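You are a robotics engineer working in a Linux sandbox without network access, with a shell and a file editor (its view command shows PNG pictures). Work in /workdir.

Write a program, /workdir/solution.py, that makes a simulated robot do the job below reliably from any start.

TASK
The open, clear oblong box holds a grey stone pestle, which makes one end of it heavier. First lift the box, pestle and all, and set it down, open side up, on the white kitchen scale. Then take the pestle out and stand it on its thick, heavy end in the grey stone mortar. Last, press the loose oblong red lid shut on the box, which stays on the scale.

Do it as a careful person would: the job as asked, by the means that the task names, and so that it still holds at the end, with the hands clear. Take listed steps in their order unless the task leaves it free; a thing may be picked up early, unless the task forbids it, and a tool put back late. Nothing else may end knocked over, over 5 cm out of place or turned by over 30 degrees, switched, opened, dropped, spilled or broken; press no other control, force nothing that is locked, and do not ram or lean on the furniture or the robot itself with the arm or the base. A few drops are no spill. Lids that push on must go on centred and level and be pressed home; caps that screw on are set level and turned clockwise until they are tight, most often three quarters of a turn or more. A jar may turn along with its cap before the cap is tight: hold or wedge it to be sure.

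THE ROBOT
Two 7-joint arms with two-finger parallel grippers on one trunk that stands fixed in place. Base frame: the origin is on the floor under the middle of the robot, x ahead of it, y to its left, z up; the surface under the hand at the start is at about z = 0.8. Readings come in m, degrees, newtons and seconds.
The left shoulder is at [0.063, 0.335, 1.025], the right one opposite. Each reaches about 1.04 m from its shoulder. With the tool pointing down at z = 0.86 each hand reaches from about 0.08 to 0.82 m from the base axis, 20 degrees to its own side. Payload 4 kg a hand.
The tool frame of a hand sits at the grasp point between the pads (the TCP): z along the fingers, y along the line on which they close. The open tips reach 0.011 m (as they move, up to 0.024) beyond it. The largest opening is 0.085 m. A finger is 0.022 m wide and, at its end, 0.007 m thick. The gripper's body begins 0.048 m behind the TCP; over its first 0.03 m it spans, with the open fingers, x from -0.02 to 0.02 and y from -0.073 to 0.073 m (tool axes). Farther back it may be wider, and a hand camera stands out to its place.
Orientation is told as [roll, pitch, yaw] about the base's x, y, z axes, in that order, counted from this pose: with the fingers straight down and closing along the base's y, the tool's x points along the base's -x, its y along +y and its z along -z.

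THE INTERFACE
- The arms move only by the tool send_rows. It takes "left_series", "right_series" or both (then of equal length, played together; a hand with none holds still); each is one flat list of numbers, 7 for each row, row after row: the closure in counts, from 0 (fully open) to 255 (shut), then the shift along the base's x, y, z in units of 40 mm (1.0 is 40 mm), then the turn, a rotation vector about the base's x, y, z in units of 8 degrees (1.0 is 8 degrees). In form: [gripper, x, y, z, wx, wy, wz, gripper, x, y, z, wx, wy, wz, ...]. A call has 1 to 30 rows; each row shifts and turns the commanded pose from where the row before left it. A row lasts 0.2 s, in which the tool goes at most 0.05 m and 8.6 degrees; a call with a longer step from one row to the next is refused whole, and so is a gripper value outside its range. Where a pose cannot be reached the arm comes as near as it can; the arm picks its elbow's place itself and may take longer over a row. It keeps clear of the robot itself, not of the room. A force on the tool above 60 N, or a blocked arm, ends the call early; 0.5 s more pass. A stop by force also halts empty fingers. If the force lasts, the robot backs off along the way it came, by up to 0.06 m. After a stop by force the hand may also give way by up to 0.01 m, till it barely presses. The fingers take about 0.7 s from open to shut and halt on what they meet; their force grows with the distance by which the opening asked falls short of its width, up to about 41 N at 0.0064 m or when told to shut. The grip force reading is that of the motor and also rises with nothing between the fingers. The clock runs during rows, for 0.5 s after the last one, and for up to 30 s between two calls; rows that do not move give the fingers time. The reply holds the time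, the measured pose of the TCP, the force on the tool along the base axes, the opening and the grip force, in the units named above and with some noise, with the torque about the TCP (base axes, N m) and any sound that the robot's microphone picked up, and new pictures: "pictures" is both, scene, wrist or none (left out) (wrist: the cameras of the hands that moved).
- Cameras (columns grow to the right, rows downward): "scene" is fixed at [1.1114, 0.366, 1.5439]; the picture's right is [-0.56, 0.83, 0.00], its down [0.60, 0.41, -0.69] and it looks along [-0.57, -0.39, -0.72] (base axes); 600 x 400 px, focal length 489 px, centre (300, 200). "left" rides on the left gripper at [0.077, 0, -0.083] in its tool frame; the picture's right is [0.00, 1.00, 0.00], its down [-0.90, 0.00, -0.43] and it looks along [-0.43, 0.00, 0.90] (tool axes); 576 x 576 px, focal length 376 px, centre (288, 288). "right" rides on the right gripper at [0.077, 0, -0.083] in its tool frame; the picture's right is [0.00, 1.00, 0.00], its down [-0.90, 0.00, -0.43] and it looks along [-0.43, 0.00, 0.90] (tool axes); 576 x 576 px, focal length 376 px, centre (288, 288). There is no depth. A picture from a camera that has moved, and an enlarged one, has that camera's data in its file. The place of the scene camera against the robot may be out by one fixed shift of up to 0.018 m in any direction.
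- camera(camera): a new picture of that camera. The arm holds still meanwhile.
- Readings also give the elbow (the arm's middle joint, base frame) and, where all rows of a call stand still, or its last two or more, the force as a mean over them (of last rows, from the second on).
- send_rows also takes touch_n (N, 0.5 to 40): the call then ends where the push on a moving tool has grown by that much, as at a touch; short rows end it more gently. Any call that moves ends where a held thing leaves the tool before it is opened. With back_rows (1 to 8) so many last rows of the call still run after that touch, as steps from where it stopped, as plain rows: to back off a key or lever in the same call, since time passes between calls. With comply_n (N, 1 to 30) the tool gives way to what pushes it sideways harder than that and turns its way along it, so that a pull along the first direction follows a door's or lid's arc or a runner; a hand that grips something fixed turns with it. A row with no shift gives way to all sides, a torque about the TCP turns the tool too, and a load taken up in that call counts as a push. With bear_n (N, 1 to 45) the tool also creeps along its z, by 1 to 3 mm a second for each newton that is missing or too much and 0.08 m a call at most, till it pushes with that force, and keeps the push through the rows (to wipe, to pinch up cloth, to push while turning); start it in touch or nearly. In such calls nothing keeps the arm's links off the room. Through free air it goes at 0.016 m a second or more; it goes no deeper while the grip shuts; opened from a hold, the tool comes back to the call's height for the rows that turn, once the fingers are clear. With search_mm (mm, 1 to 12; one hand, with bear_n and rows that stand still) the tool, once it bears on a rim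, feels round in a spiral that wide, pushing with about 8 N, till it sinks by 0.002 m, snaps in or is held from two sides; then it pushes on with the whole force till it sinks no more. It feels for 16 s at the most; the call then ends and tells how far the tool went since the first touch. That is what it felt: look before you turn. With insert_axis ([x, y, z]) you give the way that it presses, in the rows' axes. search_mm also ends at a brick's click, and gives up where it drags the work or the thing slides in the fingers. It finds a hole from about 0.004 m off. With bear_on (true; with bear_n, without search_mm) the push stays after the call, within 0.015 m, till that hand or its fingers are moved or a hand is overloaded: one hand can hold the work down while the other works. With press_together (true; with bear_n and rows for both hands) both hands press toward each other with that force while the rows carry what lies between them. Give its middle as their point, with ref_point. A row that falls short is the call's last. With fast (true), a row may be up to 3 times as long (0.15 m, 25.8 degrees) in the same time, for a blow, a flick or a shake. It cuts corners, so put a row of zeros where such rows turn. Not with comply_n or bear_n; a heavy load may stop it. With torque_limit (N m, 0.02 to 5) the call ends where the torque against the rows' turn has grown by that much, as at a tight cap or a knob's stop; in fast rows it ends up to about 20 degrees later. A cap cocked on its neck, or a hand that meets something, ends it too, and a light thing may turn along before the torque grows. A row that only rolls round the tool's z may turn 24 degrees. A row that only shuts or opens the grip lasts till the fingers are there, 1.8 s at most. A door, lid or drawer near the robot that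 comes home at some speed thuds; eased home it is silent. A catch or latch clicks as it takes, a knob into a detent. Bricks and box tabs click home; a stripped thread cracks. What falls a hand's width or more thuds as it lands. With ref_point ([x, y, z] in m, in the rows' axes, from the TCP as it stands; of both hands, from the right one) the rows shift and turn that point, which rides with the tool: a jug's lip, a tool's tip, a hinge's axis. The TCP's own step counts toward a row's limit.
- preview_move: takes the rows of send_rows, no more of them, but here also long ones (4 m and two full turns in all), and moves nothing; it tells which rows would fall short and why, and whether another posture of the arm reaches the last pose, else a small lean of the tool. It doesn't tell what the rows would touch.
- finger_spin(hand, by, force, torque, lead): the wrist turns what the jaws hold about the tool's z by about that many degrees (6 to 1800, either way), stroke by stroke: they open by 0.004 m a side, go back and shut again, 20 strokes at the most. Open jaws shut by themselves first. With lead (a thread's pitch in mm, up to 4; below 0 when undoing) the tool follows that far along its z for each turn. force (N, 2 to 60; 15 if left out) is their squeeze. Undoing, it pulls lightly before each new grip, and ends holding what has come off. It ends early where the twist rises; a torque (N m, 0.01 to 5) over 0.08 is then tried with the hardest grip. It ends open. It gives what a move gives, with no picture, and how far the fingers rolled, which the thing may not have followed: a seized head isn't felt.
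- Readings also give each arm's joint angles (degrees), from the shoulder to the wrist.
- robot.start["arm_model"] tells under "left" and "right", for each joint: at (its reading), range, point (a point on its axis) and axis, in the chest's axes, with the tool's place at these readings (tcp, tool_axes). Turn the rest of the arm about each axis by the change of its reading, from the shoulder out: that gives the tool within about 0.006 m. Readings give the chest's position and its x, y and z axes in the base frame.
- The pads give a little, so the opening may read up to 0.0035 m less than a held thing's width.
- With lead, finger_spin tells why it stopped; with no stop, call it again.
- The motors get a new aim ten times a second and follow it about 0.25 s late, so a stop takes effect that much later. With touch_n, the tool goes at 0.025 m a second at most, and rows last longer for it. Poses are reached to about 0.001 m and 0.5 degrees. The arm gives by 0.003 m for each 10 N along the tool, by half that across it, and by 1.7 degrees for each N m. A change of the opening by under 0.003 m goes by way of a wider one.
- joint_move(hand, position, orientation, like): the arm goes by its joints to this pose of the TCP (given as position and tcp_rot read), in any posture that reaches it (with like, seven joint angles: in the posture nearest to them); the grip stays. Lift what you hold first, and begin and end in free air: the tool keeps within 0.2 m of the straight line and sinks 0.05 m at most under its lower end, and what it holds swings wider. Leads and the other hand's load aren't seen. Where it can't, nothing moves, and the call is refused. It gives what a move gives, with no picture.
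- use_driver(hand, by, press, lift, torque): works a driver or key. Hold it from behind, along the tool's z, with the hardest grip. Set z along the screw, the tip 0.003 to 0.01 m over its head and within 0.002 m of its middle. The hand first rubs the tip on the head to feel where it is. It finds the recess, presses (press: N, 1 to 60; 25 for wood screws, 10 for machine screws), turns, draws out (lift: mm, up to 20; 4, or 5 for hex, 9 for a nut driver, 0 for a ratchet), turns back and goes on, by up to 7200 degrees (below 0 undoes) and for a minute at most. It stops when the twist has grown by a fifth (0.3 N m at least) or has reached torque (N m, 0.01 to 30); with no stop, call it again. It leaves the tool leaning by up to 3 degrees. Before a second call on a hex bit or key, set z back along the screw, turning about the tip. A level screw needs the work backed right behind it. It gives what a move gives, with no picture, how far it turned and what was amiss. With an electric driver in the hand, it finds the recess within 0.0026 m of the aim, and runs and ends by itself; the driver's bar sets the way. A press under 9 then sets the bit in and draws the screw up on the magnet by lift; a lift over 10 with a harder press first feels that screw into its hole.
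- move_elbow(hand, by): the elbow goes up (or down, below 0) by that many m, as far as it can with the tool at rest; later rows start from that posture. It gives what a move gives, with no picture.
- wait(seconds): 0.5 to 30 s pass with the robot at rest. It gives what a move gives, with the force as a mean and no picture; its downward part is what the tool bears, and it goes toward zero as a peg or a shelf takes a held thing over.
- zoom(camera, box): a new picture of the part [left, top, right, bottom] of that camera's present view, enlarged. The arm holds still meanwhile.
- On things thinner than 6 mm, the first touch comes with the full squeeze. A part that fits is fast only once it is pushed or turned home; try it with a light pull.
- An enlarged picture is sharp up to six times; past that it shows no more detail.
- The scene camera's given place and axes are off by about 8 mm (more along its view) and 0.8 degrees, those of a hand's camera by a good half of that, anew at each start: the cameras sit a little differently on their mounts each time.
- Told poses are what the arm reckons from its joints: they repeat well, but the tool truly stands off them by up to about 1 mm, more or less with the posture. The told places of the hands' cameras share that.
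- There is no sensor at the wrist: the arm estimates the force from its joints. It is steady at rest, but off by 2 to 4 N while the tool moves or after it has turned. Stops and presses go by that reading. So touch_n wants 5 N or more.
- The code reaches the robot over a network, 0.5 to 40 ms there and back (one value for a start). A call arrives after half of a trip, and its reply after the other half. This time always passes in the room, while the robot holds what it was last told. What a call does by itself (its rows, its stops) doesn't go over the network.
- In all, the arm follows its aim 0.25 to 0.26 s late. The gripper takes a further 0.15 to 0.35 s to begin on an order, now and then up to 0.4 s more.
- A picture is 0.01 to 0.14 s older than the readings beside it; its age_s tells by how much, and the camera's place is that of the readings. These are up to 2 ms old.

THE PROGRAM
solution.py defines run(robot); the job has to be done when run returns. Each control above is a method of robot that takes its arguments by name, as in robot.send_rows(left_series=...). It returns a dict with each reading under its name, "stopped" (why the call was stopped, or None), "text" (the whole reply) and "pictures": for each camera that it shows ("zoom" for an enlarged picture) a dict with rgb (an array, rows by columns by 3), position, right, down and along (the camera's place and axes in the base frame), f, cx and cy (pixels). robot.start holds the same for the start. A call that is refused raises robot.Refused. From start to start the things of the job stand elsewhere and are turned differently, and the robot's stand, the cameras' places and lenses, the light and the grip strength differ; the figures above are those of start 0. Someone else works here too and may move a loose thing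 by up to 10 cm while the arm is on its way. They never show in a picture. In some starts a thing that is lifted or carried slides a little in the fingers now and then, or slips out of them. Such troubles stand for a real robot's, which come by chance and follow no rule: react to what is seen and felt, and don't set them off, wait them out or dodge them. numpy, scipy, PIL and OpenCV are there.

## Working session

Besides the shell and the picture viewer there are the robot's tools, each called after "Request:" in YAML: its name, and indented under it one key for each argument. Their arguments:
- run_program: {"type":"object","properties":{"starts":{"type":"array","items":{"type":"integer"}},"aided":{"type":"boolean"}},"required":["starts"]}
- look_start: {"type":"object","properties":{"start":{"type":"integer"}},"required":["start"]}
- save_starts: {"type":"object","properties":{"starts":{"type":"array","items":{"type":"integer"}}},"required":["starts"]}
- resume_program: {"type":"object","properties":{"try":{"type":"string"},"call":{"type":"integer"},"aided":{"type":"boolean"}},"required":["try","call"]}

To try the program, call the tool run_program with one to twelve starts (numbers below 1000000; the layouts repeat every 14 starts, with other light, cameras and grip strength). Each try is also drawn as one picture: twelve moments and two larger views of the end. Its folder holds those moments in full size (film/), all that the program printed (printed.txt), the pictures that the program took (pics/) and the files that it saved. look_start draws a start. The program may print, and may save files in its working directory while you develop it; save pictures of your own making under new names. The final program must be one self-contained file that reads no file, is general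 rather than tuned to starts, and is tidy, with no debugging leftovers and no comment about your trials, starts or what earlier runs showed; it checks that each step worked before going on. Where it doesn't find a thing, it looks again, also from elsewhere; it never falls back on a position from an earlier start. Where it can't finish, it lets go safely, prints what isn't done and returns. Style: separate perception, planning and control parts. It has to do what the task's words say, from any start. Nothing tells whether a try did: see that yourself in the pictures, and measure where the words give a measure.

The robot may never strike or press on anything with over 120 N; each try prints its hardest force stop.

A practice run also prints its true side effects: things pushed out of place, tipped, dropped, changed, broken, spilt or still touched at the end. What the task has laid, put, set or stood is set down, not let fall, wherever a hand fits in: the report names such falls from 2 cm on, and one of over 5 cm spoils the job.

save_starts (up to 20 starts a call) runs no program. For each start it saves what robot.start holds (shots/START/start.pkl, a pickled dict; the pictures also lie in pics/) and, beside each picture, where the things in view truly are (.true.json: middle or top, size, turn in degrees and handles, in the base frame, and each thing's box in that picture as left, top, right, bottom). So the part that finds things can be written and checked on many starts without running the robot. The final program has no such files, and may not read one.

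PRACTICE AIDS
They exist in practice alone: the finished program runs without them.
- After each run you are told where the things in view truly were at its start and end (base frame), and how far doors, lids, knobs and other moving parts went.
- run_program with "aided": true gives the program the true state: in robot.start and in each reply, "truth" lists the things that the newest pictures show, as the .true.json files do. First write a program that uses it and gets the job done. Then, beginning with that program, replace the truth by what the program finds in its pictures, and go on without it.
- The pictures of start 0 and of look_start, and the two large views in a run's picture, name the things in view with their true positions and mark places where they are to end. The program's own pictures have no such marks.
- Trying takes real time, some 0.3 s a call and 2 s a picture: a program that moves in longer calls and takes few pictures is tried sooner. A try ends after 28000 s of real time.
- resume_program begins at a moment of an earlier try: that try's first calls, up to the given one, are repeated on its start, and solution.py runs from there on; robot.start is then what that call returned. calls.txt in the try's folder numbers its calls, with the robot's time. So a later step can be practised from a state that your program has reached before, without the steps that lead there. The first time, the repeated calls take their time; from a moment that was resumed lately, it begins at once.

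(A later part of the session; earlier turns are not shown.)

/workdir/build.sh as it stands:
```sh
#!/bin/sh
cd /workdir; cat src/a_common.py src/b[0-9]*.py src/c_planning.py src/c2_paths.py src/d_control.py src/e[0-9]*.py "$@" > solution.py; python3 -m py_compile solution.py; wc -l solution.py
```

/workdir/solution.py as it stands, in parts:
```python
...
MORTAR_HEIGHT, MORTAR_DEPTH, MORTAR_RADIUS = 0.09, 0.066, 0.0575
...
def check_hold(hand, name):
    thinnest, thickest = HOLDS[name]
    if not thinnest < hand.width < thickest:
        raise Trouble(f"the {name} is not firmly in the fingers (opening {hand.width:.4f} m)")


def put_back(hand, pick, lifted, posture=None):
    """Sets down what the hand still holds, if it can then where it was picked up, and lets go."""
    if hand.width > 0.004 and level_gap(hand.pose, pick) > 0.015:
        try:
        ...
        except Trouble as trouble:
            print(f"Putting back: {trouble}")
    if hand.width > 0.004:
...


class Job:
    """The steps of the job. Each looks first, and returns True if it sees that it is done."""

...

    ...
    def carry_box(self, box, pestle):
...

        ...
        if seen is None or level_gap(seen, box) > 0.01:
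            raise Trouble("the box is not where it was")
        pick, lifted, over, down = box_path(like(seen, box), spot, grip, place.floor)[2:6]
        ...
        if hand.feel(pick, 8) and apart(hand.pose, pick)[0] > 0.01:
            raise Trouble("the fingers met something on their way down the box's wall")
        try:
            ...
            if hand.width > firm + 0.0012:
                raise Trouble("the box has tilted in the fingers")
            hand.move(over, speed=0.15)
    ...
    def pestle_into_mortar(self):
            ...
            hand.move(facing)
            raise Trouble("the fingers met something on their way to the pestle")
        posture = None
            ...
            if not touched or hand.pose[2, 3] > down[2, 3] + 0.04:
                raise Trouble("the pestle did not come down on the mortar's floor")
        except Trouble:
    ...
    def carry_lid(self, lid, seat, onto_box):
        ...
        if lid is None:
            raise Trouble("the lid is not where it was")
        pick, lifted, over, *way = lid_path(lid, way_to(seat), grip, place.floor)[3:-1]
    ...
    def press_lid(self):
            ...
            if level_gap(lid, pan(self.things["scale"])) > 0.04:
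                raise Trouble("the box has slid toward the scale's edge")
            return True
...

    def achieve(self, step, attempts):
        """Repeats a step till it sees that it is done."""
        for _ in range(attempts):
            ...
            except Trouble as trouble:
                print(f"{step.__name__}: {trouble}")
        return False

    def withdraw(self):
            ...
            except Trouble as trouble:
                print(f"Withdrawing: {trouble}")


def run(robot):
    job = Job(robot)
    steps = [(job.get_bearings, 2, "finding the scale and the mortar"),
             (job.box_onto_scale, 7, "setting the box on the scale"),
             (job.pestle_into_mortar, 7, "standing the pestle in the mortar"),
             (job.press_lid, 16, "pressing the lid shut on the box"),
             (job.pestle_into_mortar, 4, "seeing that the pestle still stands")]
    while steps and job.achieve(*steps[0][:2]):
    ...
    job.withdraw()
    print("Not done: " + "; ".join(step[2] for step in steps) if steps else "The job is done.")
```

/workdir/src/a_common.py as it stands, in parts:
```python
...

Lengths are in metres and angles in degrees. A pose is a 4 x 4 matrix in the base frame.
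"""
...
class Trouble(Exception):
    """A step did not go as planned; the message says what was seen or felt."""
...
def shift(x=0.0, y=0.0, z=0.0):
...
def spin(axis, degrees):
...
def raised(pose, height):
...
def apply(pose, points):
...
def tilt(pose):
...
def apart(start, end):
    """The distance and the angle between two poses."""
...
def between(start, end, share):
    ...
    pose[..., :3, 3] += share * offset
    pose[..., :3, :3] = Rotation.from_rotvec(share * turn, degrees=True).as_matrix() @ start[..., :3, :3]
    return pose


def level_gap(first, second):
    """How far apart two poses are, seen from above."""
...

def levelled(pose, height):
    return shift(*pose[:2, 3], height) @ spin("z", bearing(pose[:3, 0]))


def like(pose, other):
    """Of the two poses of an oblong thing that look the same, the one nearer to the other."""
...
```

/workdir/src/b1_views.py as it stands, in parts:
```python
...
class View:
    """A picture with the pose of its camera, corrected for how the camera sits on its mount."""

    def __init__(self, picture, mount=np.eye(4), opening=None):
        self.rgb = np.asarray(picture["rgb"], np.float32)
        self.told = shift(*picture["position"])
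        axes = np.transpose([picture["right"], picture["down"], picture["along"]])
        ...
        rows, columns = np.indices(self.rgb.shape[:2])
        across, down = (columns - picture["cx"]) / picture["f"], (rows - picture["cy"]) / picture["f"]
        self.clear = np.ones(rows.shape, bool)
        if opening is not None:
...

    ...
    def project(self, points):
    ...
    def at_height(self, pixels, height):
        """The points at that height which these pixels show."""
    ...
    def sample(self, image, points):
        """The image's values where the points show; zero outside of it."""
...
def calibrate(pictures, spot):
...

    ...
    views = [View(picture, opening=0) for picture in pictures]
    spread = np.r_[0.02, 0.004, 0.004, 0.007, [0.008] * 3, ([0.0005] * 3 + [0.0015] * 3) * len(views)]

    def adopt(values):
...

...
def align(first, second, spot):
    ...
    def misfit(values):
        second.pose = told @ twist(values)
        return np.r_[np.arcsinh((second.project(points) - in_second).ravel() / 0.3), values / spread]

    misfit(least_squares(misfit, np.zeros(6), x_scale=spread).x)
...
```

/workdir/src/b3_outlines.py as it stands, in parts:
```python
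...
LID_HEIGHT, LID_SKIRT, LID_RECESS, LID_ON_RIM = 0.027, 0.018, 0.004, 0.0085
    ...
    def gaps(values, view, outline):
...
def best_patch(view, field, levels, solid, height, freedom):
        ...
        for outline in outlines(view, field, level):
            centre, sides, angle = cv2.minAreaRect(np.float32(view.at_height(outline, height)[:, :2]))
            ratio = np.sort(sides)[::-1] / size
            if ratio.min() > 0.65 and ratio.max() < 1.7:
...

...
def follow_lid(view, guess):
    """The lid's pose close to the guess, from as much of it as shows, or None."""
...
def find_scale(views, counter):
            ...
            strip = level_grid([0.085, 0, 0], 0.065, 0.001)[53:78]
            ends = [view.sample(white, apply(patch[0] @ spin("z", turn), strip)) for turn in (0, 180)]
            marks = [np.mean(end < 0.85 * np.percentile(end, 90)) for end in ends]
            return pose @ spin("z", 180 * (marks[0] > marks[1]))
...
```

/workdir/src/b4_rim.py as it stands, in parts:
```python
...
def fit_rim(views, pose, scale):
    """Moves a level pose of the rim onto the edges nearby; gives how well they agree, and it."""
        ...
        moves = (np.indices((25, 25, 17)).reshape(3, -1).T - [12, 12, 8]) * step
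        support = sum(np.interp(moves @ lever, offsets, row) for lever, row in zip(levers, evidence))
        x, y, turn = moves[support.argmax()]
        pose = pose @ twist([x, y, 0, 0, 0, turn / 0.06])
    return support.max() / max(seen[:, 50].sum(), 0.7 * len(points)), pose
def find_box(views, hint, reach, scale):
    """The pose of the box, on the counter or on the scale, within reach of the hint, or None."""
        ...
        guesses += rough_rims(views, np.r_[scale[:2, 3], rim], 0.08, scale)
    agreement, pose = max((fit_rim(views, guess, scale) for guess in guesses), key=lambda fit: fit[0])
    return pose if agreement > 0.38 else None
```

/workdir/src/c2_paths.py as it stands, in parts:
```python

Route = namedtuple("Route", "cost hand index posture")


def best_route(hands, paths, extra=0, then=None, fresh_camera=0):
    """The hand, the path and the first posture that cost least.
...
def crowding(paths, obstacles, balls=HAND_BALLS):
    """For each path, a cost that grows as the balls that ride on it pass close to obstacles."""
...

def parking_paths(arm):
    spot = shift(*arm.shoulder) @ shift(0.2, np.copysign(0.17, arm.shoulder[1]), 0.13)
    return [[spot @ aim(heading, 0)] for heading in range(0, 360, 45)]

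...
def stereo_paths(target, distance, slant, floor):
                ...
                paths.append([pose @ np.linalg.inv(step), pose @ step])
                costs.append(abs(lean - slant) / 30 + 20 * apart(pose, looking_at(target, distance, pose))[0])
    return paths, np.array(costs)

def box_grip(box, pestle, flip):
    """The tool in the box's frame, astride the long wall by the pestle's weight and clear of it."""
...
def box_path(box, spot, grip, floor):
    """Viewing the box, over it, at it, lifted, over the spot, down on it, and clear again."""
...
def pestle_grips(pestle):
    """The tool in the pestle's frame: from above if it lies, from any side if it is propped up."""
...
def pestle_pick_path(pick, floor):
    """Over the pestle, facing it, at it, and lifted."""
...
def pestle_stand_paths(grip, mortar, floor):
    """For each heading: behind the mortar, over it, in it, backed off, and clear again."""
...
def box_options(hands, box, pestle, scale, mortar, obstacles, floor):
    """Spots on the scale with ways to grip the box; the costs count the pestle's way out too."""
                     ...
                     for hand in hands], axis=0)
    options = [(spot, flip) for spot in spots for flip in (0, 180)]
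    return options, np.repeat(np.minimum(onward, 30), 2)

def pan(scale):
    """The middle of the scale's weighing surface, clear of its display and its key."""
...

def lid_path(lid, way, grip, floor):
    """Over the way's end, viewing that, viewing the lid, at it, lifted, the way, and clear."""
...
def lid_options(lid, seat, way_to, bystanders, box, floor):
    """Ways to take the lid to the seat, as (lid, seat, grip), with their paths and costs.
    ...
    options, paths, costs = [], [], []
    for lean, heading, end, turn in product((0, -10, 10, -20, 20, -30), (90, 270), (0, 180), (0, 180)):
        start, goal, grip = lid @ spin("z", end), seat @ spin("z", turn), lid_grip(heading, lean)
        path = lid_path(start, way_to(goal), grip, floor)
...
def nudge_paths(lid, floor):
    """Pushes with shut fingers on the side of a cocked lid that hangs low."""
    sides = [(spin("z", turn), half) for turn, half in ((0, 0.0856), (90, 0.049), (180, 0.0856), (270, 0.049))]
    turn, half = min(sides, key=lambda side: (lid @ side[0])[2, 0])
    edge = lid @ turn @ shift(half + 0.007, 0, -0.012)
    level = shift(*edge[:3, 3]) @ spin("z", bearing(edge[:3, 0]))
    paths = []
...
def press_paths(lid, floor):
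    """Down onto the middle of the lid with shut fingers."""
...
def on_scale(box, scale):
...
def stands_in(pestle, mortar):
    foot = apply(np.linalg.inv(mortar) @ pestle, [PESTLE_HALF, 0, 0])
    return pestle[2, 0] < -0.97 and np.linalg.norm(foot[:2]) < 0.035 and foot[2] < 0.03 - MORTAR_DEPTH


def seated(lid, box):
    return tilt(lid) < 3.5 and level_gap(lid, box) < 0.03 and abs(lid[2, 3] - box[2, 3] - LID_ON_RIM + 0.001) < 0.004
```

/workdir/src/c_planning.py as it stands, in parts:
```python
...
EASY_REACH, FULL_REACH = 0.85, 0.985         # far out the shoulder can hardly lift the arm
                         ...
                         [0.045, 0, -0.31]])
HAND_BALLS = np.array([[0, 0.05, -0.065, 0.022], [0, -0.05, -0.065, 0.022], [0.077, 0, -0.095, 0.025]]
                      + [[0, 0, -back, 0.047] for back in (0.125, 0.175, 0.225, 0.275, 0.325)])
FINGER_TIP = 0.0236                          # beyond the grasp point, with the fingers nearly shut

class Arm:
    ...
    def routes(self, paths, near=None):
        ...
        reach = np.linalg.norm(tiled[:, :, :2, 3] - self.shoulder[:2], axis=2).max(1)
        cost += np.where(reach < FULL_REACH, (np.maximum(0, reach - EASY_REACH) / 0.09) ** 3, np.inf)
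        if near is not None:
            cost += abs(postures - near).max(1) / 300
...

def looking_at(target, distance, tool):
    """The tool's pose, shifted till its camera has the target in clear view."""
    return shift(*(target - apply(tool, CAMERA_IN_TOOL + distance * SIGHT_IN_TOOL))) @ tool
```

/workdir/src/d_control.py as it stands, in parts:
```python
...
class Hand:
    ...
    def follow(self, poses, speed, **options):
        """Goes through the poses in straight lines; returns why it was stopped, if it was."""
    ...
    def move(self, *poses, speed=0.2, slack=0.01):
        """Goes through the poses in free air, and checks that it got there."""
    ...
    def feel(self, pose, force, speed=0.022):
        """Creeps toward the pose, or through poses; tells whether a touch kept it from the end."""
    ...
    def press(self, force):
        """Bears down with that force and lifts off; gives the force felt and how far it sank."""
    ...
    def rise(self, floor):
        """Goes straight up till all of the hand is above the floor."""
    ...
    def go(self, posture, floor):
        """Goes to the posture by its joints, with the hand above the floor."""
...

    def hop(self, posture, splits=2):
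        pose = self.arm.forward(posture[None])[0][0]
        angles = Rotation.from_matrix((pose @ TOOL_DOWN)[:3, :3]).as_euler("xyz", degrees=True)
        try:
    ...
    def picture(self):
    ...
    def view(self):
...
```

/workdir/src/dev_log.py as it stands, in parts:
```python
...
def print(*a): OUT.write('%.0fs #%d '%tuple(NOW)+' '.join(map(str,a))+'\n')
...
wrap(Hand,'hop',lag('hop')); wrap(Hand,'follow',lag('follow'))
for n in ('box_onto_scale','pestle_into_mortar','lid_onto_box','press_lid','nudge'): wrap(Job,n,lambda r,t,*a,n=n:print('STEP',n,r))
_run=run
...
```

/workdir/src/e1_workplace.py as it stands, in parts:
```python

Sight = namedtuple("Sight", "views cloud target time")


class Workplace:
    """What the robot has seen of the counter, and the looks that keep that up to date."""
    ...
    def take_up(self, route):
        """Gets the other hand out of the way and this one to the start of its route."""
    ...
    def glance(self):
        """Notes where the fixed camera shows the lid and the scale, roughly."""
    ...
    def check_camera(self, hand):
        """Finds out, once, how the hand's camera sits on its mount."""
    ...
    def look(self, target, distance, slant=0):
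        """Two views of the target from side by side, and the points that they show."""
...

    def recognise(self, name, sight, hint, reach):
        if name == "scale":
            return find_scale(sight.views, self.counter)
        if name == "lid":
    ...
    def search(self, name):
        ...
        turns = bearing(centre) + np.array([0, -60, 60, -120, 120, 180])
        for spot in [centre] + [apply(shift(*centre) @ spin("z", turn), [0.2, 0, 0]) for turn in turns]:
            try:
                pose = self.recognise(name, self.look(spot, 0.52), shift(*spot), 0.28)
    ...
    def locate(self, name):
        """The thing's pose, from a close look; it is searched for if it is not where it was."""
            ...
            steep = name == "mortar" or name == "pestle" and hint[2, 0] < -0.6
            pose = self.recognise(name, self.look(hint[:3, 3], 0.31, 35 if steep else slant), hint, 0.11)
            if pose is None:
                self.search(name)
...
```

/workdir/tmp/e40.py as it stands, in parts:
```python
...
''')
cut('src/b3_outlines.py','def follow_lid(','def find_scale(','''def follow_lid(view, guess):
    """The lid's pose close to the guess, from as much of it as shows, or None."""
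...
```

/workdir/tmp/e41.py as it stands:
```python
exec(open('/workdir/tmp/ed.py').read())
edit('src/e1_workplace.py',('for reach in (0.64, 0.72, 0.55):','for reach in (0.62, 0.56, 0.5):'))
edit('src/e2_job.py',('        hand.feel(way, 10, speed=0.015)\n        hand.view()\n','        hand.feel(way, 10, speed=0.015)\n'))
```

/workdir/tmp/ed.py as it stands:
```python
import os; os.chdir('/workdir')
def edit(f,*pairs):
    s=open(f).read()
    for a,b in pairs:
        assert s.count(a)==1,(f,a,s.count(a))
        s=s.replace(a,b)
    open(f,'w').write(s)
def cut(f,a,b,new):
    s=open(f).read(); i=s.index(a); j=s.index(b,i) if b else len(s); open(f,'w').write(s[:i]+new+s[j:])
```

```bash
cd /workdir && cp -r src src_ctx6 && cat > tmp/e42.py <<'E'
exec(open('/workdir/tmp/ed.py').read())
BAR='# '+'='*86+'\n'
def head(t): return BAR+'# '+t+'\n'+BAR
edit('src/a_common.py',
('''    pose[..., :3, :3] = Rotation.from_rotvec(share * turn, degrees=True).as_matrix() @ start[..., :3, :3]
''','''    rotation = Rotation.from_rotvec(share * turn, degrees=True).as_matrix()
    pose[..., :3, :3] = rotation @ start[..., :3, :3]
'''),
('''Lengths are in metres''','''The parts: geometry; perception (from pictures to poses); planning (from poses to paths); control
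(from paths to calls); looking (takes the pictures and keeps what they showed); the job's steps.

Lengths are in metres'''),
('''def levelled(pose, height):
''','''def levelled(pose, height):
    """The pose laid flat at that height."""
'''))
edit('src/b1_views.py',
('''    """A picture with the pose of its camera, corrected for how the camera sits on its mount."""
''','''    """A picture with the pose of its camera, corrected for how the camera sits on its mount.

    `clear` marks the pixels that fingers with the given opening do not hide.
    """
'''),
('''        across, down = (columns - picture["cx"]) / picture["f"], (rows - picture["cy"]) / picture["f"]
''','''        across = (columns - picture["cx"]) / picture["f"]
        down = (rows - picture["cy"]) / picture["f"]
'''),
('''    spread = np.r_[0.02, 0.004, 0.004, 0.007, [0.008] * 3, ([0.0005] * 3 + [0.0015] * 3) * len(views)]
''','''    mount_spread, arm_spread = [0.004, 0.004, 0.007] + [0.008] * 3, [0.0005] * 3 + [0.0015] * 3
    spread = np.r_[0.02, mount_spread, arm_spread * len(views)]
'''),
('''        return np.r_[np.arcsinh((second.project(points) - in_second).ravel() / 0.3), values / spread]
''','''        gaps = second.project(points) - in_second
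        return np.r_[np.arcsinh(gaps.ravel() / 0.3), values / spread]
'''))
edit('src/b3_outlines.py',
('''            centre, sides, angle = cv2.minAreaRect(np.float32(view.at_height(outline, height)[:, :2]))
''','''            flat = view.at_height(outline, height)[:, :2]
            centre, sides, angle = cv2.minAreaRect(np.float32(flat))
'''),
('''            ends = [view.sample(white, apply(patch[0] @ spin("z", turn), strip)) for turn in (0, 180)]
''','''            ends = [view.sample(white, apply(patch[0], strip * [way, way, 1])) for way in (1, -1)]
'''))
edit('src/b4_rim.py',
('''        support = sum(np.interp(moves @ lever, offsets, row) for lever, row in zip(levers, evidence))
''','''        support = sum(np.interp(moves @ lever, offsets, row)
                      for lever, row in zip(levers, evidence))
'''),
('''    agreement, pose = max((fit_rim(views, guess, scale) for guess in guesses), key=lambda fit: fit[0])
''','''    fits = [fit_rim(views, guess, scale) for guess in guesses]
    agreement, pose = max(fits, key=lambda fit: fit[0])
'''))
edit('src/c_planning.py',
('''HAND_BALLS = np.array([[0, 0.05, -0.065, 0.022], [0, -0.05, -0.065, 0.022], [0.077, 0, -0.095, 0.025]]
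                      + [[0, 0, -back, 0.047] for back in (0.125, 0.175, 0.225, 0.275, 0.325)])
''','''HAND_BALLS = np.array([[0, 0.05, -0.065, 0.022], [0, -0.05, -0.065, 0.022],      # x, y, z, radius
                       [0.077, 0, -0.095, 0.025]]
                      + [[0, 0, -back, 0.047] for back in (0.125, 0.175, 0.225, 0.275, 0.325)])
'''),
('''        cost += np.where(reach < FULL_REACH, (np.maximum(0, reach - EASY_REACH) / 0.09) ** 3, np.inf)
''','''        cost += (np.maximum(0, reach - EASY_REACH) / 0.09) ** 3
        cost[reach >= FULL_REACH] = np.inf
'''))
s=open('src/d_control.py').read(); i=s.index('\n\nRoute = namedtuple'); route=s[i:]; open('src/d_control.py','w').write(s[:i])
edit('src/c_planning.py',('\n\ndef looking_at(',route+'\n\ndef looking_at('))
edit('src/c2_paths.py',
('''                costs.append(abs(lean - slant) / 30 + 20 * apart(pose, looking_at(target, distance, pose))[0])
''','''                too_high = apart(pose, looking_at(target, distance, pose))[0]
                costs.append(abs(lean - slant) / 30 + 20 * too_high)
'''),
('''    for lean, heading, end, turn in product((0, -10, 10, -20, 20, -30), (90, 270), (0, 180), (0, 180)):
''','''    leans = (0, -10, 10, -20, 20, -30)
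    for lean, heading, end, turn in product(leans, (90, 270), (0, 180), (0, 180)):
'''),
('''    sides = [(spin("z", turn), half) for turn, half in ((0, 0.0856), (90, 0.049), (180, 0.0856), (270, 0.049))]
    turn, half = min(sides, key=lambda side: (lid @ side[0])[2, 0])
    edge = lid @ turn @ shift(half + 0.007, 0, -0.012)
''','''    sides = [lid @ spin("z", turn) @ shift(half + 0.007, 0, -0.012)
             for turn, half in zip((0, 90, 180, 270), (0.0856, 0.049) * 2)]
    edge = min(sides, key=lambda side: side[2, 0])
'''),
('''    return pestle[2, 0] < -0.97 and np.linalg.norm(foot[:2]) < 0.035 and foot[2] < 0.03 - MORTAR_DEPTH
''','''    on_floor = np.linalg.norm(foot[:2]) < 0.035 and foot[2] < 0.03 - MORTAR_DEPTH
    return on_floor and pestle[2, 0] < -0.97
'''),
('''    return tilt(lid) < 3.5 and level_gap(lid, box) < 0.03 and abs(lid[2, 3] - box[2, 3] - LID_ON_RIM + 0.001) < 0.004
''','''    proud = lid[2, 3] - box[2, 3] - LID_ON_RIM
    return is_level(lid) and level_gap(lid, box) < 0.03 and -0.005 < proud < 0.003
'''),
('''def seated(lid, box):''','''def is_level(lid):
    return tilt(lid) < 3.5


def seated(lid, box):'''),
('''def parking_paths(arm):
''','''def parking_paths(arm):
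    """Places beside the arm's own shoulder, out of the other arm's way."""
'''))
edit('src/d_control.py',
('''    def hop(self, posture, splits=2):
''','''    def hop(self, posture, splits=2):
        """One move by the joints; if that is refused, two shorter ones."""
'''))
edit('src/e1_workplace.py',
('''Sight = namedtuple(''',head('Looking')+'''
Sight = namedtuple('''),
('''    def recognise(self, name, sight, hint, reach):
''','''    def recognise(self, name, sight, hint, reach):
        """The thing's pose, if this sight shows it; the hint tells where it is expected."""
'''),
('''        for spot in [centre] + [apply(shift(*centre) @ spin("z", turn), [0.2, 0, 0]) for turn in turns]:
''','''        ring = [centre + apply(spin("z", turn), [0.2, 0, 0]) for turn in turns]
        for spot in [centre] + ring:
'''),
('''            pose = self.recognise(name, self.look(hint[:3, 3], 0.31, 35 if steep else slant), hint, 0.11)
''','''            sight = self.look(hint[:3, 3], 0.31, 35 if steep else slant)
            pose = self.recognise(name, sight, hint, 0.11)
'''))
E
python3 tmp/e42.py && cat > src/e2_job.py <<'E'


# ======================================================================================
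# The job
# ======================================================================================

HOLDS = {"box": (0.004, 0.012), "pestle": (0.015, 0.04), "lid": (0.009, 0.015)}


def check_hold(hand, name):
    """The opening tells whether the fingers have the thing as they should."""
    thinnest, thickest = HOLDS[name]
    if not thinnest < hand.width < thickest:
        raise Trouble(f"the {name} is not firmly in the fingers (opening {hand.width:.4f} m)")


def put_back(hand, pick, lifted, posture=None):
    """Sets down what the hand still holds, if it can then where it was picked up, and lets go."""
    if hand.width > 0.004 and level_gap(hand.pose, pick) > 0.015:
        try:
            hand.move(raised(hand.aimed, max(0, lifted[2, 3] - hand.aimed[2, 3])), slack=0.03)
            if posture is not None:
                hand.go(posture, 0)
            hand.move(lifted, speed=0.12)
        except Trouble as trouble:
            print(f"Putting back: {trouble}")
    if hand.width > 0.004:
        hand.feel(raised(hand.aimed, pick[2, 3] - hand.aimed[2, 3]), 9)
    hand.grip(hand.width + 0.016)


class Job:
    """The steps of the job. Each looks first, and returns True if it sees that it is done."""

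    def __init__(self, robot):
        self.place = Workplace(robot)
        self.things = self.place.things
        self.lid_home = None
        self.nudges = 0
        self.pressed = False

    def get_bearings(self):
        self.place.glance()
        self.place.locate("scale")
        self.place.locate("mortar")
        return True

    def box_onto_scale(self):
        box = self.place.locate("box")
        self.things.setdefault("pestle", box)
        pestle = self.place.locate("pestle")
        if on_scale(box, self.things["scale"]):
            return True
        self.carry_box(box, pestle)
        return False

    def carry_box(self, box, pestle):
        """Pinches a long wall of the box and sets it down in the middle of the scale's pan."""
        place = self.place
        scale = place.locate("scale")
        laden = level_gap(pestle, box) < 0.05
        load = pestle if laden else box
        obstacles = place.obstacles("mortar")
        options, costs = box_options(place.hands, box, load, scale, self.things["mortar"],
                                     obstacles, place.floor)
        paths = [box_path(box, spot, grip, place.floor) for spot, grip in options]
        route = best_route(place.hands, paths, laden * costs + crowding(paths, obstacles))
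        place.check_camera(route.hand)
        hand = place.take_up(route)
        spot, grip = options[route.index]

        seen = find_box([hand.view()], box, 0.02, scale)
        if seen is None or level_gap(seen, box) > 0.01:
            raise Trouble("the box is not where it was")
        pick, lifted, over, down = box_path(like(seen, box), spot, grip, place.floor)[2:6]
        hand.grip(0.022)
        hand.move(lifted)
        if hand.feel(pick, 8) and apart(hand.pose, pick)[0] > 0.01:
            raise Trouble("the fingers met something on their way down the box's wall")
        try:
            hand.grip(0)
            check_hold(hand, "box")
            firm = hand.width
            hand.move(lifted, speed=0.1)
            check_hold(hand, "box")
            if hand.width > firm + 0.0012:
                raise Trouble("the box has tilted in the fingers")
            hand.move(over, speed=0.15)
            hand.feel(raised(down, -0.002), 14)
        except Trouble:
            put_back(hand, pick, lifted)
            raise
        hand.grip(0.022)
        self.things["box"] = spot
        if laden:
            self.things["pestle"] = spot @ np.linalg.inv(box) @ pestle

    def pestle_into_mortar(self):
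        mortar, pestle = self.place.locate("mortar"), self.place.locate("pestle")
        if stands_in(pestle, mortar):
            return True
        self.carry_pestle(pestle, mortar)
        return False

    def carry_pestle(self, pestle, mortar):
        """Takes the pestle crosswise, turns its thick end down and lowers it till it stands."""
        place = self.place
        grips = pestle_grips(pestle)
        picks = [pestle_pick_path(pestle @ grip, place.floor) for grip in grips]
        stands = pestle_stand_paths(grips[0], mortar, place.floor)
        obstacles = place.obstacles("mortar")
        stand_costs = crowding(stands, obstacles)
        route = best_route(place.hands, picks, crowding(picks, obstacles), (stands, stand_costs))
        hand = place.take_up(route)

        _, facing, pick, lifted = picks[route.index]
        hand.grip(0.043)
        hand.move(facing, pick @ shift(z=-0.035))
        if hand.feel(pick, 8) and apart(hand.pose, pick)[0] > 0.008:
            hand.move(facing)
            raise Trouble("the fingers met something on their way to the pestle")
        posture = None
        try:
            hand.grip(0)
            check_hold(hand, "pestle")
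            hand.move(lifted, speed=0.15)
            check_hold(hand, "pestle")
            posture = hand.posture
            route = best_route([hand], stands, stand_costs)
            hand.go(route.posture, place.floor)
            check_hold(hand, "pestle")
            _, over, down, _, _ = stands[route.index]
            hand.move(over, speed=0.12)
            touched = hand.feel(raised(down, -0.015), 9)
            check_hold(hand, "pestle")
            if not touched or hand.pose[2, 3] > down[2, 3] + 0.04:
                raise Trouble("the pestle did not come down on the mortar's floor")
        except Trouble:
            put_back(hand, pick, lifted, posture)
            raise
        hand.grip(hand.width + 0.008)
        hand.grip(0.055)
        self.things["pestle"] = down @ np.linalg.inv(grips[0])
        hand.move(hand.aimed @ shift(z=-0.09), speed=0.07, slack=0.03)

    def lid_onto_box(self):
        """A lid that sits cocked on the box is nudged; if that fails, it is taken off again."""
        place = self.place
        lid, box = place.locate("lid"), self.things["box"]
        if seated(lid, box):
            return True
        if level_gap(lid, box) < 0.04 and lid[2, 3] > box[2, 3] - 0.01:
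            if not is_level(lid) and self.nudges < 2:
                self.nudges += 1
                self.nudge(lid)
            else:
                self.carry_lid(lid, self.lid_home, onto_box=False)
            return False
        if self.lid_home is None:
            self.lid_home = levelled(lid, place.counter + LID_HEIGHT)
        self.nudges = 0
        box = place.locate("box")
        if on_scale(box, self.things["scale"]):
            self.carry_lid(lid, raised(box, LID_ON_RIM), onto_box=True)
        else:
            self.carry_box(box, self.things["pestle"])
        return False

    def carry_lid(self, lid, seat, onto_box):
        """Pinches the lid's raised rim and takes it to the seat, on the box or on the counter."""
        place = self.place
        if is_level(lid) and abs(lid[2, 3] - place.counter - LID_HEIGHT) < 0.01:
            lid = levelled(lid, place.counter + LID_HEIGHT)
        way_to = hooking_on if onto_box else laying_down
        options, paths, costs = lid_options(lid, seat, way_to, place.obstacles("mortar", "pestle"),
                                            place.obstacles("box"), place.floor)
        route = best_route(place.hands, paths, costs)
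        place.check_camera(route.hand)
        hand = place.take_up(route)
        lid, seat, grip = options[route.index]
        see_seat, see_lid = paths[route.index][1:3]

        if onto_box:
            seat = self.sight_seat(hand, see_seat, seat)
        hand.grip(0.024)
        hand.move(see_lid)
        lid = follow_lid(hand.view(), lid)
        if lid is None:
            raise Trouble("the lid is not where it was")
        pick, lifted, over, *way = lid_path(lid, way_to(seat), grip, place.floor)[3:-1]
        hand.move(raised(pick, 0.014))
        hand.feel(raised(pick, -0.002), 6)
        try:
            hand.grip(0)
            check_hold(hand, "lid")
            hand.move(lifted, over)
            check_hold(hand, "lid")
        except Trouble:
            put_back(hand, pick, lifted)
            raise
        self.things["lid"] = seat
        hand.feel(way, 10, speed=0.015)
        hand.grip(0.02)

    def sight_seat(self, hand, station, seat):
        """The lid's seat on the box, as the hand that is to carry the lid sees it."""
        views = []
        for step in (-0.015, 0.015):
            hand.move(station @ shift(y=step))
            views.append(hand.view())
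        box = find_box(views, raised(seat, -LID_ON_RIM), 0.02, self.things["scale"])
        if box is None or level_gap(box, seat) > 0.01:
            raise Trouble("the box is not where it was")
        self.things["box"] = box
        return raised(like(box, seat), LID_ON_RIM)

    def nudge(self, lid):
        """Pushes a cocked lid across, so that its high side drops over the rim."""
        paths = nudge_paths(lid, self.place.floor)
        route = best_route(self.place.hands, paths, np.resize([0, 0.5, 0.5], len(paths)))
        hand = self.place.take_up(route)
        _, start, end = paths[route.index]
        hand.grip(0)
        hand.move(raised(start, 0.035))
        hand.feel(start, 6)
        hand.follow([end], 0.015)
        hand.move(start)

    def shut_box(self):
        """Done when the lid has been pressed and is then seen level and down on the rim."""
        if not self.lid_onto_box():
            self.pressed = False
            return False
        if not self.pressed:
            self.pressed = self.press_lid(self.things["lid"])
            return False
        if level_gap(self.things["lid"], pan(self.things["scale"])) > 0.04:
            raise Trouble("the box has slid toward the scale's edge")
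        return True

    def press_lid(self, lid):
        """Presses on the middle of the lid; tells whether it bore the force."""
        place = self.place
        paths = press_paths(lid, place.floor)
        route = best_route(place.hands, paths, crowding(paths, place.obstacles("mortar", "pestle")))
        hand = place.take_up(route)
        touch = paths[route.index][1]
        hand.grip(0)
        hand.move(raised(touch, 0.015))
        hand.feel(raised(touch, -0.006), 6)
        if apart(hand.pose, touch)[0] > 0.005:
            raise Trouble("the fingers did not meet the lid at its height")
        force, sunk = hand.press(40)
        return force > 33 and sunk < 0.012

    def achieve(self, step, attempts):
        """Repeats a step till it sees that it is done."""
        for _ in range(attempts):
            try:
                if step():
                    return True
            except (Trouble, ValueError, cv2.error) as trouble:
                print(f"{step.__name__}: {trouble}")
        return False

    def withdraw(self):
        for hand in self.place.hands:
            try:
                hand.rise(self.place.floor)
            except Trouble as trouble:
                print(f"Withdrawing: {trouble}")


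def run(robot):
    job = Job(robot)
    steps = [(job.get_bearings, 2, "finding the scale and the mortar"),
             (job.box_onto_scale, 7, "setting the box on the scale"),
             (job.pestle_into_mortar, 7, "standing the pestle in the mortar"),
             (job.shut_box, 16, "pressing the lid shut on the box"),
             (job.pestle_into_mortar, 4, "seeing that the pestle still stands")]
    while steps and job.achieve(*steps[0][:2]):
        steps.pop(0)
    job.withdraw()
    print("Not done: " + "; ".join(step[2] for step in steps) if steps else "The job is done.")
E
cat > tmp/e43.py <<'E'
exec(open('/workdir/tmp/ed.py').read())
edit('src/c2_paths.py',
('''    options = [(spot, flip) for spot in spots for flip in (0, 180)]
''','''    options = [(spot, box_grip(box, pestle, flip)) for spot in spots for flip in (0, 180)]
'''),
('''def lid_path(''','''def laying_down(seat):
    """The lid's way onto the counter."""
    return [raised(seat, 0.1), seat]


def lid_path('''))
edit('src/dev_log.py',("'lid_onto_box','press_lid','nudge'","'lid_onto_box','shut_box','nudge'"))
E
python3 tmp/e43.py; ./build.sh; awk 'length>100{print FILENAME":"FNR": "length": "$0}' solution.py; python3 tmp/unused.py | grep -v nodoc; grep -n 'fresh_camera\|then=' solution.py; grep -n -B3 -A3 '^# ====' solution.py | grep -v '====' | head -70
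```

```text
1553 solution.py
solution.py:835: 110:                 costs.append(abs(lean - slant) / 30 + 20 * apart(pose, looking_at(target, distance, pose))[0])
solution.py:940: 103:     for lean, heading, end, turn in product((0, -10, 10, -20, 20, -30), (90, 270), (0, 180), (0, 180)):
solution.py:959: 111:     sides = [(spin("z", turn), half) for turn, half in ((0, 0.0856), (90, 0.049), (180, 0.0856), (270, 0.049))]
solution.py:985: 102:     return pestle[2, 0] < -0.97 and np.linalg.norm(foot[:2]) < 0.035 and foot[2] < 0.03 - MORTAR_DEPTH
solution.py:989: 117:     return tilt(lid) < 3.5 and level_gap(lid, box) < 0.03 and abs(lid[2, 3] - box[2, 3] - LID_ON_RIM + 0.001) < 0.004
solution.py:1266: 104:         for spot in [centre] + [apply(shift(*centre) @ spin("z", turn), [0.2, 0, 0]) for turn in turns]:
solution.py:1284: 105:             pose = self.recognise(name, self.look(hint[:3, 3], 0.31, 35 if steep else slant), hint, 0.11)
solution.py:1351: 103:         paths = [box_path(box, spot, box_grip(box, load, flip), place.floor) for spot, flip in options]
solution.py:1352: 106:         route = best_route(place.hands, paths, laden * costs + crowding(paths, place.obstacles("mortar")))
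solution.py:1394: 102:         route = best_route(place.hands, picks, crowding(picks, obstacles), then=(stands, stand_costs))
unused ['_', '__init__', 'laying_down', 'run']
undefined []
778:def best_route(hands, paths, extra=0, then=None, fresh_camera=0):
782:    `fresh_camera` is the cost of a hand whose camera is not checked yet.
787:        costs += extra + hand.handicap + fresh_camera * (hand.mount is None)
1232:        route = best_route(self.hands, paths, costs, fresh_camera=2)
1394:        route = best_route(place.hands, picks, crowding(picks, obstacles), then=(stands, stand_costs))
20-    """A step did not go as planned; the message says what was seen or felt."""
21-
22-
24-# Geometry
26-
27-UP = np.array([0.0, 0.0, 1.0])
28-TOOL_DOWN = np.diag([-1.0, 1.0, -1.0, 1.0])
--
108-    return pose @ spin("z", 180 * (pose[:3, 0] @ other[:3, 0] < 0))
109-
110-
112-# Perception
114-
115-class View:
116-    """A picture with the pose of its camera, corrected for how the camera sits on its mount.
--
633-    return pose if agreement > 0.38 else None
634-
635-
637-# Planning
639-
640-EASY_REACH, FULL_REACH = 0.85, 0.985         # far out the shoulder can hardly lift the arm
641-CAMERA_IN_TOOL = np.array([0.077, 0.0, -0.083])
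--
989-    return tilt(lid) < 3.5 and level_gap(lid, box) < 0.03 and abs(lid[2, 3] - box[2, 3] - LID_ON_RIM + 0.001) < 0.004
990-
991-
993-# Control
995-
996-FULL_OPENING = 0.0853
997-Traceback (most recent call last):
  File "/workdir/tmp/e42.py", line 64, in <module>
    s=open('src/d_control.py').read(); i=s.index('\n\nRoute = namedtuple'); route=s[i:]; open('src/d_control.py','w').write(s[:i])
                                         ~~~~~~~^^^^^^^^^^^^^^^^^^^^^^^^^^
ValueError: substring not found
```

```bash
cd /workdir && python3 - <<'E'
s=open('tmp/e42.py').read()
h=s[:s.index("edit('src/a_common.py'")]
r=s[s.index("edit('src/c2_paths.py'"):]
exec(h+r)
E
cat > src/e2_job.py <<'E'


# ======================================================================================
# The job
# ======================================================================================

HOLDS = {"box": (0.004, 0.012), "pestle": (0.015, 0.04), "lid": (0.009, 0.015)}


def check_hold(hand, name):
    """The opening tells whether the fingers have the thing as they should."""
    thinnest, thickest = HOLDS[name]
    if not thinnest < hand.width < thickest:
        raise Trouble(f"the {name} is not firmly in the fingers (opening {hand.width:.4f} m)")


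def put_back(hand, pick, lifted, posture=None):
    """Sets down what the hand still holds, if it can then where it was picked up, and lets go."""
    if hand.width > 0.004 and level_gap(hand.pose, pick) > 0.015:
        try:
            hand.move(raised(hand.aimed, max(0, lifted[2, 3] - hand.aimed[2, 3])), slack=0.03)
            if posture is not None:
                hand.go(posture, 0)
            hand.move(lifted, speed=0.12)
        except Trouble as trouble:
            print(f"Putting back: {trouble}")
    if hand.width > 0.004:
        hand.feel(raised(hand.aimed, pick[2, 3] - hand.aimed[2, 3]), 9)
    hand.grip(hand.width + 0.016)


class Job:
    """The steps of the job. Each looks first, and returns True if it sees that it is done."""

    def __init__(self, robot):
        self.place = Workplace(robot)
        self.things = self.place.things
        self.lid_home = None
        self.nudges = 0
        self.pressed = False

    def get_bearings(self):
        self.place.glance()
        self.place.locate("scale")
        self.place.locate("mortar")
        return True

    def box_onto_scale(self):
        box = self.place.locate("box")
        self.things.setdefault("pestle", box)
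        pestle = self.place.locate("pestle")
        if on_scale(box, self.things["scale"]):
            return True
        self.carry_box(box, pestle)
        return False

    def carry_box(self, box, pestle):
        """Pinches a long wall of the box and sets it down in the middle of the scale's pan."""
        place = self.place
        scale = place.locate("scale")
        laden = level_gap(pestle, box) < 0.05
        load = pestle if laden else box
        obstacles = place.obstacles("mortar")
        options, costs = box_options(place.hands, box, load, scale, self.things["mortar"],
                                     obstacles, place.floor)
        paths = [box_path(box, spot, grip, place.floor) for spot, grip in options]
        route = best_route(place.hands, paths, laden * costs + crowding(paths, obstacles))
        place.check_camera(route.hand)
        hand = place.take_up(route)
        spot, grip = options[route.index]

        seen = find_box([hand.view()], box, 0.02, scale)
        if seen is None or level_gap(seen, box) > 0.01:
            raise Trouble("the box is not where it was")
        pick, lifted, over, down = box_path(like(seen, box), spot, grip, place.floor)[2:6]
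        hand.grip(0.022)
        hand.move(lifted)
        if hand.feel(pick, 8) and apart(hand.pose, pick)[0] > 0.01:
            raise Trouble("the fingers met something on their way down the box's wall")
        try:
            hand.grip(0)
            check_hold(hand, "box")
            firm = hand.width
            hand.move(lifted, speed=0.1)
            check_hold(hand, "box")
            if hand.width > firm + 0.0012:
                raise Trouble("the box has tilted in the fingers")
            hand.move(over, speed=0.15)
            hand.feel(raised(down, -0.002), 14)
        except Trouble:
            put_back(hand, pick, lifted)
            raise
        hand.grip(0.022)
        self.things["box"] = spot
        if laden:
            self.things["pestle"] = spot @ np.linalg.inv(box) @ pestle

    def pestle_into_mortar(self):
        mortar, pestle = self.place.locate("mortar"), self.place.locate("pestle")
        if stands_in(pestle, mortar):
            return True
        self.carry_pestle(pestle, mortar)
        return False

    def carry_pestle(self, pestle, mortar):
        """Takes the pestle crosswise, turns its thick end down and lowers it till it stands."""
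        place = self.place
        grips = pestle_grips(pestle)
        picks = [pestle_pick_path(pestle @ grip, place.floor) for grip in grips]
        stands = pestle_stand_paths(grips[0], mortar, place.floor)
        obstacles = place.obstacles("mortar")
        stand_costs = crowding(stands, obstacles)
        route = best_route(place.hands, picks, crowding(picks, obstacles), (stands, stand_costs))
        hand = place.take_up(route)

        _, facing, pick, lifted = picks[route.index]
        hand.grip(0.043)
        hand.move(facing, pick @ shift(z=-0.035))
        if hand.feel(pick, 8) and apart(hand.pose, pick)[0] > 0.008:
            hand.move(facing)
            raise Trouble("the fingers met something on their way to the pestle")
        posture = None
        try:
            hand.grip(0)
            check_hold(hand, "pestle")
            hand.move(lifted, speed=0.15)
            check_hold(hand, "pestle")
            posture = hand.posture
            route = best_route([hand], stands, stand_costs)
            hand.go(route.posture, place.floor)
            check_hold(hand, "pestle")
            _, over, down, _, _ = stands[route.index]
            hand.move(over, speed=0.12)
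            touched = hand.feel(raised(down, -0.015), 9)
            check_hold(hand, "pestle")
            if not touched or hand.pose[2, 3] > down[2, 3] + 0.04:
                raise Trouble("the pestle did not come down on the mortar's floor")
        except Trouble:
            put_back(hand, pick, lifted, posture)
            raise
        hand.grip(hand.width + 0.008)
        hand.grip(0.055)
        self.things["pestle"] = down @ np.linalg.inv(grips[0])
        hand.move(hand.aimed @ shift(z=-0.09), speed=0.07, slack=0.03)

    def lid_onto_box(self):
        """A lid that sits cocked on the box is nudged; if that fails, it is taken off again."""
        place = self.place
        lid, box = place.locate("lid"), self.things["box"]
        if seated(lid, box):
            return True
        if level_gap(lid, box) < 0.04 and lid[2, 3] > box[2, 3] - 0.01:
            if not is_level(lid) and self.nudges < 2:
                self.nudges += 1
                self.nudge(lid)
            else:
                self.carry_lid(lid, self.lid_home, onto_box=False)
            return False
        if self.lid_home is None:
            self.lid_home = levelled(lid, place.counter + LID_HEIGHT)
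        self.nudges = 0
        box = place.locate("box")
        if on_scale(box, self.things["scale"]):
            self.carry_lid(lid, raised(box, LID_ON_RIM), onto_box=True)
        else:
            self.carry_box(box, self.things["pestle"])
        return False

    def carry_lid(self, lid, seat, onto_box):
        """Pinches the lid's raised rim and takes it to the seat, on the box or on the counter."""
        place = self.place
        if is_level(lid) and abs(lid[2, 3] - place.counter - LID_HEIGHT) < 0.01:
            lid = levelled(lid, place.counter + LID_HEIGHT)
        way_to = hooking_on if onto_box else laying_down
        options, paths, costs = lid_options(lid, seat, way_to, place.obstacles("mortar", "pestle"),
                                            place.obstacles("box"), place.floor)
        route = best_route(place.hands, paths, costs)
        place.check_camera(route.hand)
        hand = place.take_up(route)
        lid, seat, grip = options[route.index]
        see_seat, see_lid = paths[route.index][1:3]

        if onto_box:
            seat = self.sight_seat(hand, see_seat, seat)
        hand.grip(0.024)
        hand.move(see_lid)
        lid = follow_lid(hand.view(), lid)
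        if lid is None:
            raise Trouble("the lid is not where it was")
        pick, lifted, over, *way = lid_path(lid, way_to(seat), grip, place.floor)[3:-1]
        hand.move(raised(pick, 0.014))
        hand.feel(raised(pick, -0.002), 6)
        try:
            hand.grip(0)
            check_hold(hand, "lid")
            hand.move(lifted, over)
            check_hold(hand, "lid")
        except Trouble:
            put_back(hand, pick, lifted)
            raise
        self.things["lid"] = seat
        hand.feel(way, 10, speed=0.015)
        hand.grip(0.02)

    def sight_seat(self, hand, station, seat):
        """The lid's seat on the box, as the hand that is to carry the lid sees it."""
        views = []
        for step in (-0.015, 0.015):
            hand.move(station @ shift(y=step))
            views.append(hand.view())
        box = find_box(views, raised(seat, -LID_ON_RIM), 0.02, self.things["scale"])
        if box is None or level_gap(box, seat) > 0.01:
            raise Trouble("the box is not where it was")
        self.things["box"] = box
        return raised(like(box, seat), LID_ON_RIM)

    def nudge(self, lid):
        """Pushes a cocked lid across, so that its high side drops over the rim."""
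        paths = nudge_paths(lid, self.place.floor)
        route = best_route(self.place.hands, paths, np.resize([0, 0.5, 0.5], len(paths)))
        hand = self.place.take_up(route)
        _, start, end = paths[route.index]
        hand.grip(0)
        hand.move(raised(start, 0.035))
        hand.feel(start, 6)
        hand.follow([end], 0.015)
        hand.move(start)

    def shut_box(self):
        """Done when the lid has been pressed and is then seen level and down on the rim."""
        if not self.lid_onto_box():
            self.pressed = False
            return False
        if not self.pressed:
            self.pressed = self.press_lid(self.things["lid"])
            return False
        if level_gap(self.things["lid"], pan(self.things["scale"])) > 0.04:
            raise Trouble("the box has slid toward the scale's edge")
        return True

    def press_lid(self, lid):
        """Presses on the middle of the lid; tells whether it bore the force."""
        place = self.place
        paths = press_paths(lid, place.floor)
        route = best_route(place.hands, paths, crowding(paths, place.obstacles("mortar", "pestle")))
        hand = place.take_up(route)
        touch = paths[route.index][1]
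        hand.grip(0)
        hand.move(raised(touch, 0.015))
        hand.feel(raised(touch, -0.006), 6)
        if apart(hand.pose, touch)[0] > 0.005:
            raise Trouble("the fingers did not meet the lid at its height")
        force, sunk = hand.press(40)
        return force > 33 and sunk < 0.012

    def achieve(self, step, attempts):
        """Repeats a step till it sees that it is done."""
        for _ in range(attempts):
            try:
                if step():
                    return True
            except (Trouble, ValueError, cv2.error) as trouble:
                print(f"{step.__name__}: {trouble}")
        return False

    def withdraw(self):
        for hand in self.place.hands:
            try:
                hand.rise(self.place.floor)
            except Trouble as trouble:
                print(f"Withdrawing: {trouble}")


def run(robot):
    job = Job(robot)
    steps = [(job.get_bearings, 2, "finding the scale and the mortar"),
             (job.box_onto_scale, 7, "setting the box on the scale"),
             (job.pestle_into_mortar, 7, "standing the pestle in the mortar"),
             (job.shut_box, 16, "pressing the lid shut on the box"),
             (job.pestle_into_mortar, 4, "seeing that the pestle still stands")]
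    while steps and job.achieve(*steps[0][:2]):
        steps.pop(0)
    job.withdraw()
    print("Not done: " + "; ".join(step[2] for step in steps) if steps else "The job is done.")
E
./build.sh; awk 'length>100{print FILENAME":"FNR": "length": "$0}' solution.py; python3 tmp/unused.py | grep -v nodoc; grep -n -A1 '^# ====' solution.py | grep '# [A-Z]'; grep -n 'box_grip\|laying_down' solution.py; diff -r src src_ctx6 | grep -c '^[<>]'
```

```text
1593 solution.py
unused ['_', '__init__', 'run']
undefined []
24-# Geometry
112-# Perception
637-# Planning
1002-# Control
1157-# Looking
1313-# The job
841:def box_grip(box, pestle, flip):
890:    options = [(spot, box_grip(box, pestle, flip)) for spot in spots for flip in (0, 180)]
922:def laying_down(seat):
1483:        way_to = hooking_on if onto_box else laying_down
173
```

```bash
cd /workdir && cat > tmp/e44.py <<'E'
exec(open('/workdir/tmp/ed.py').read())
edit('src/e2_job.py',('''        hand.move(raised(touch, 0.015))
        hand.feel(raised(touch, -0.006), 6)
        if apart(hand.pose, touch)[0] > 0.005:''','''        hand.move(raised(touch, 0.017))
        hand.feel(raised(touch, -0.009), 6)
        if apart(hand.pose, touch)[0] > 0.007:'''))
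E
python3 tmp/e44.py && ./build.sh && cp solution.py tmp/final_v1.py
```

```text
1593 solution.py
```

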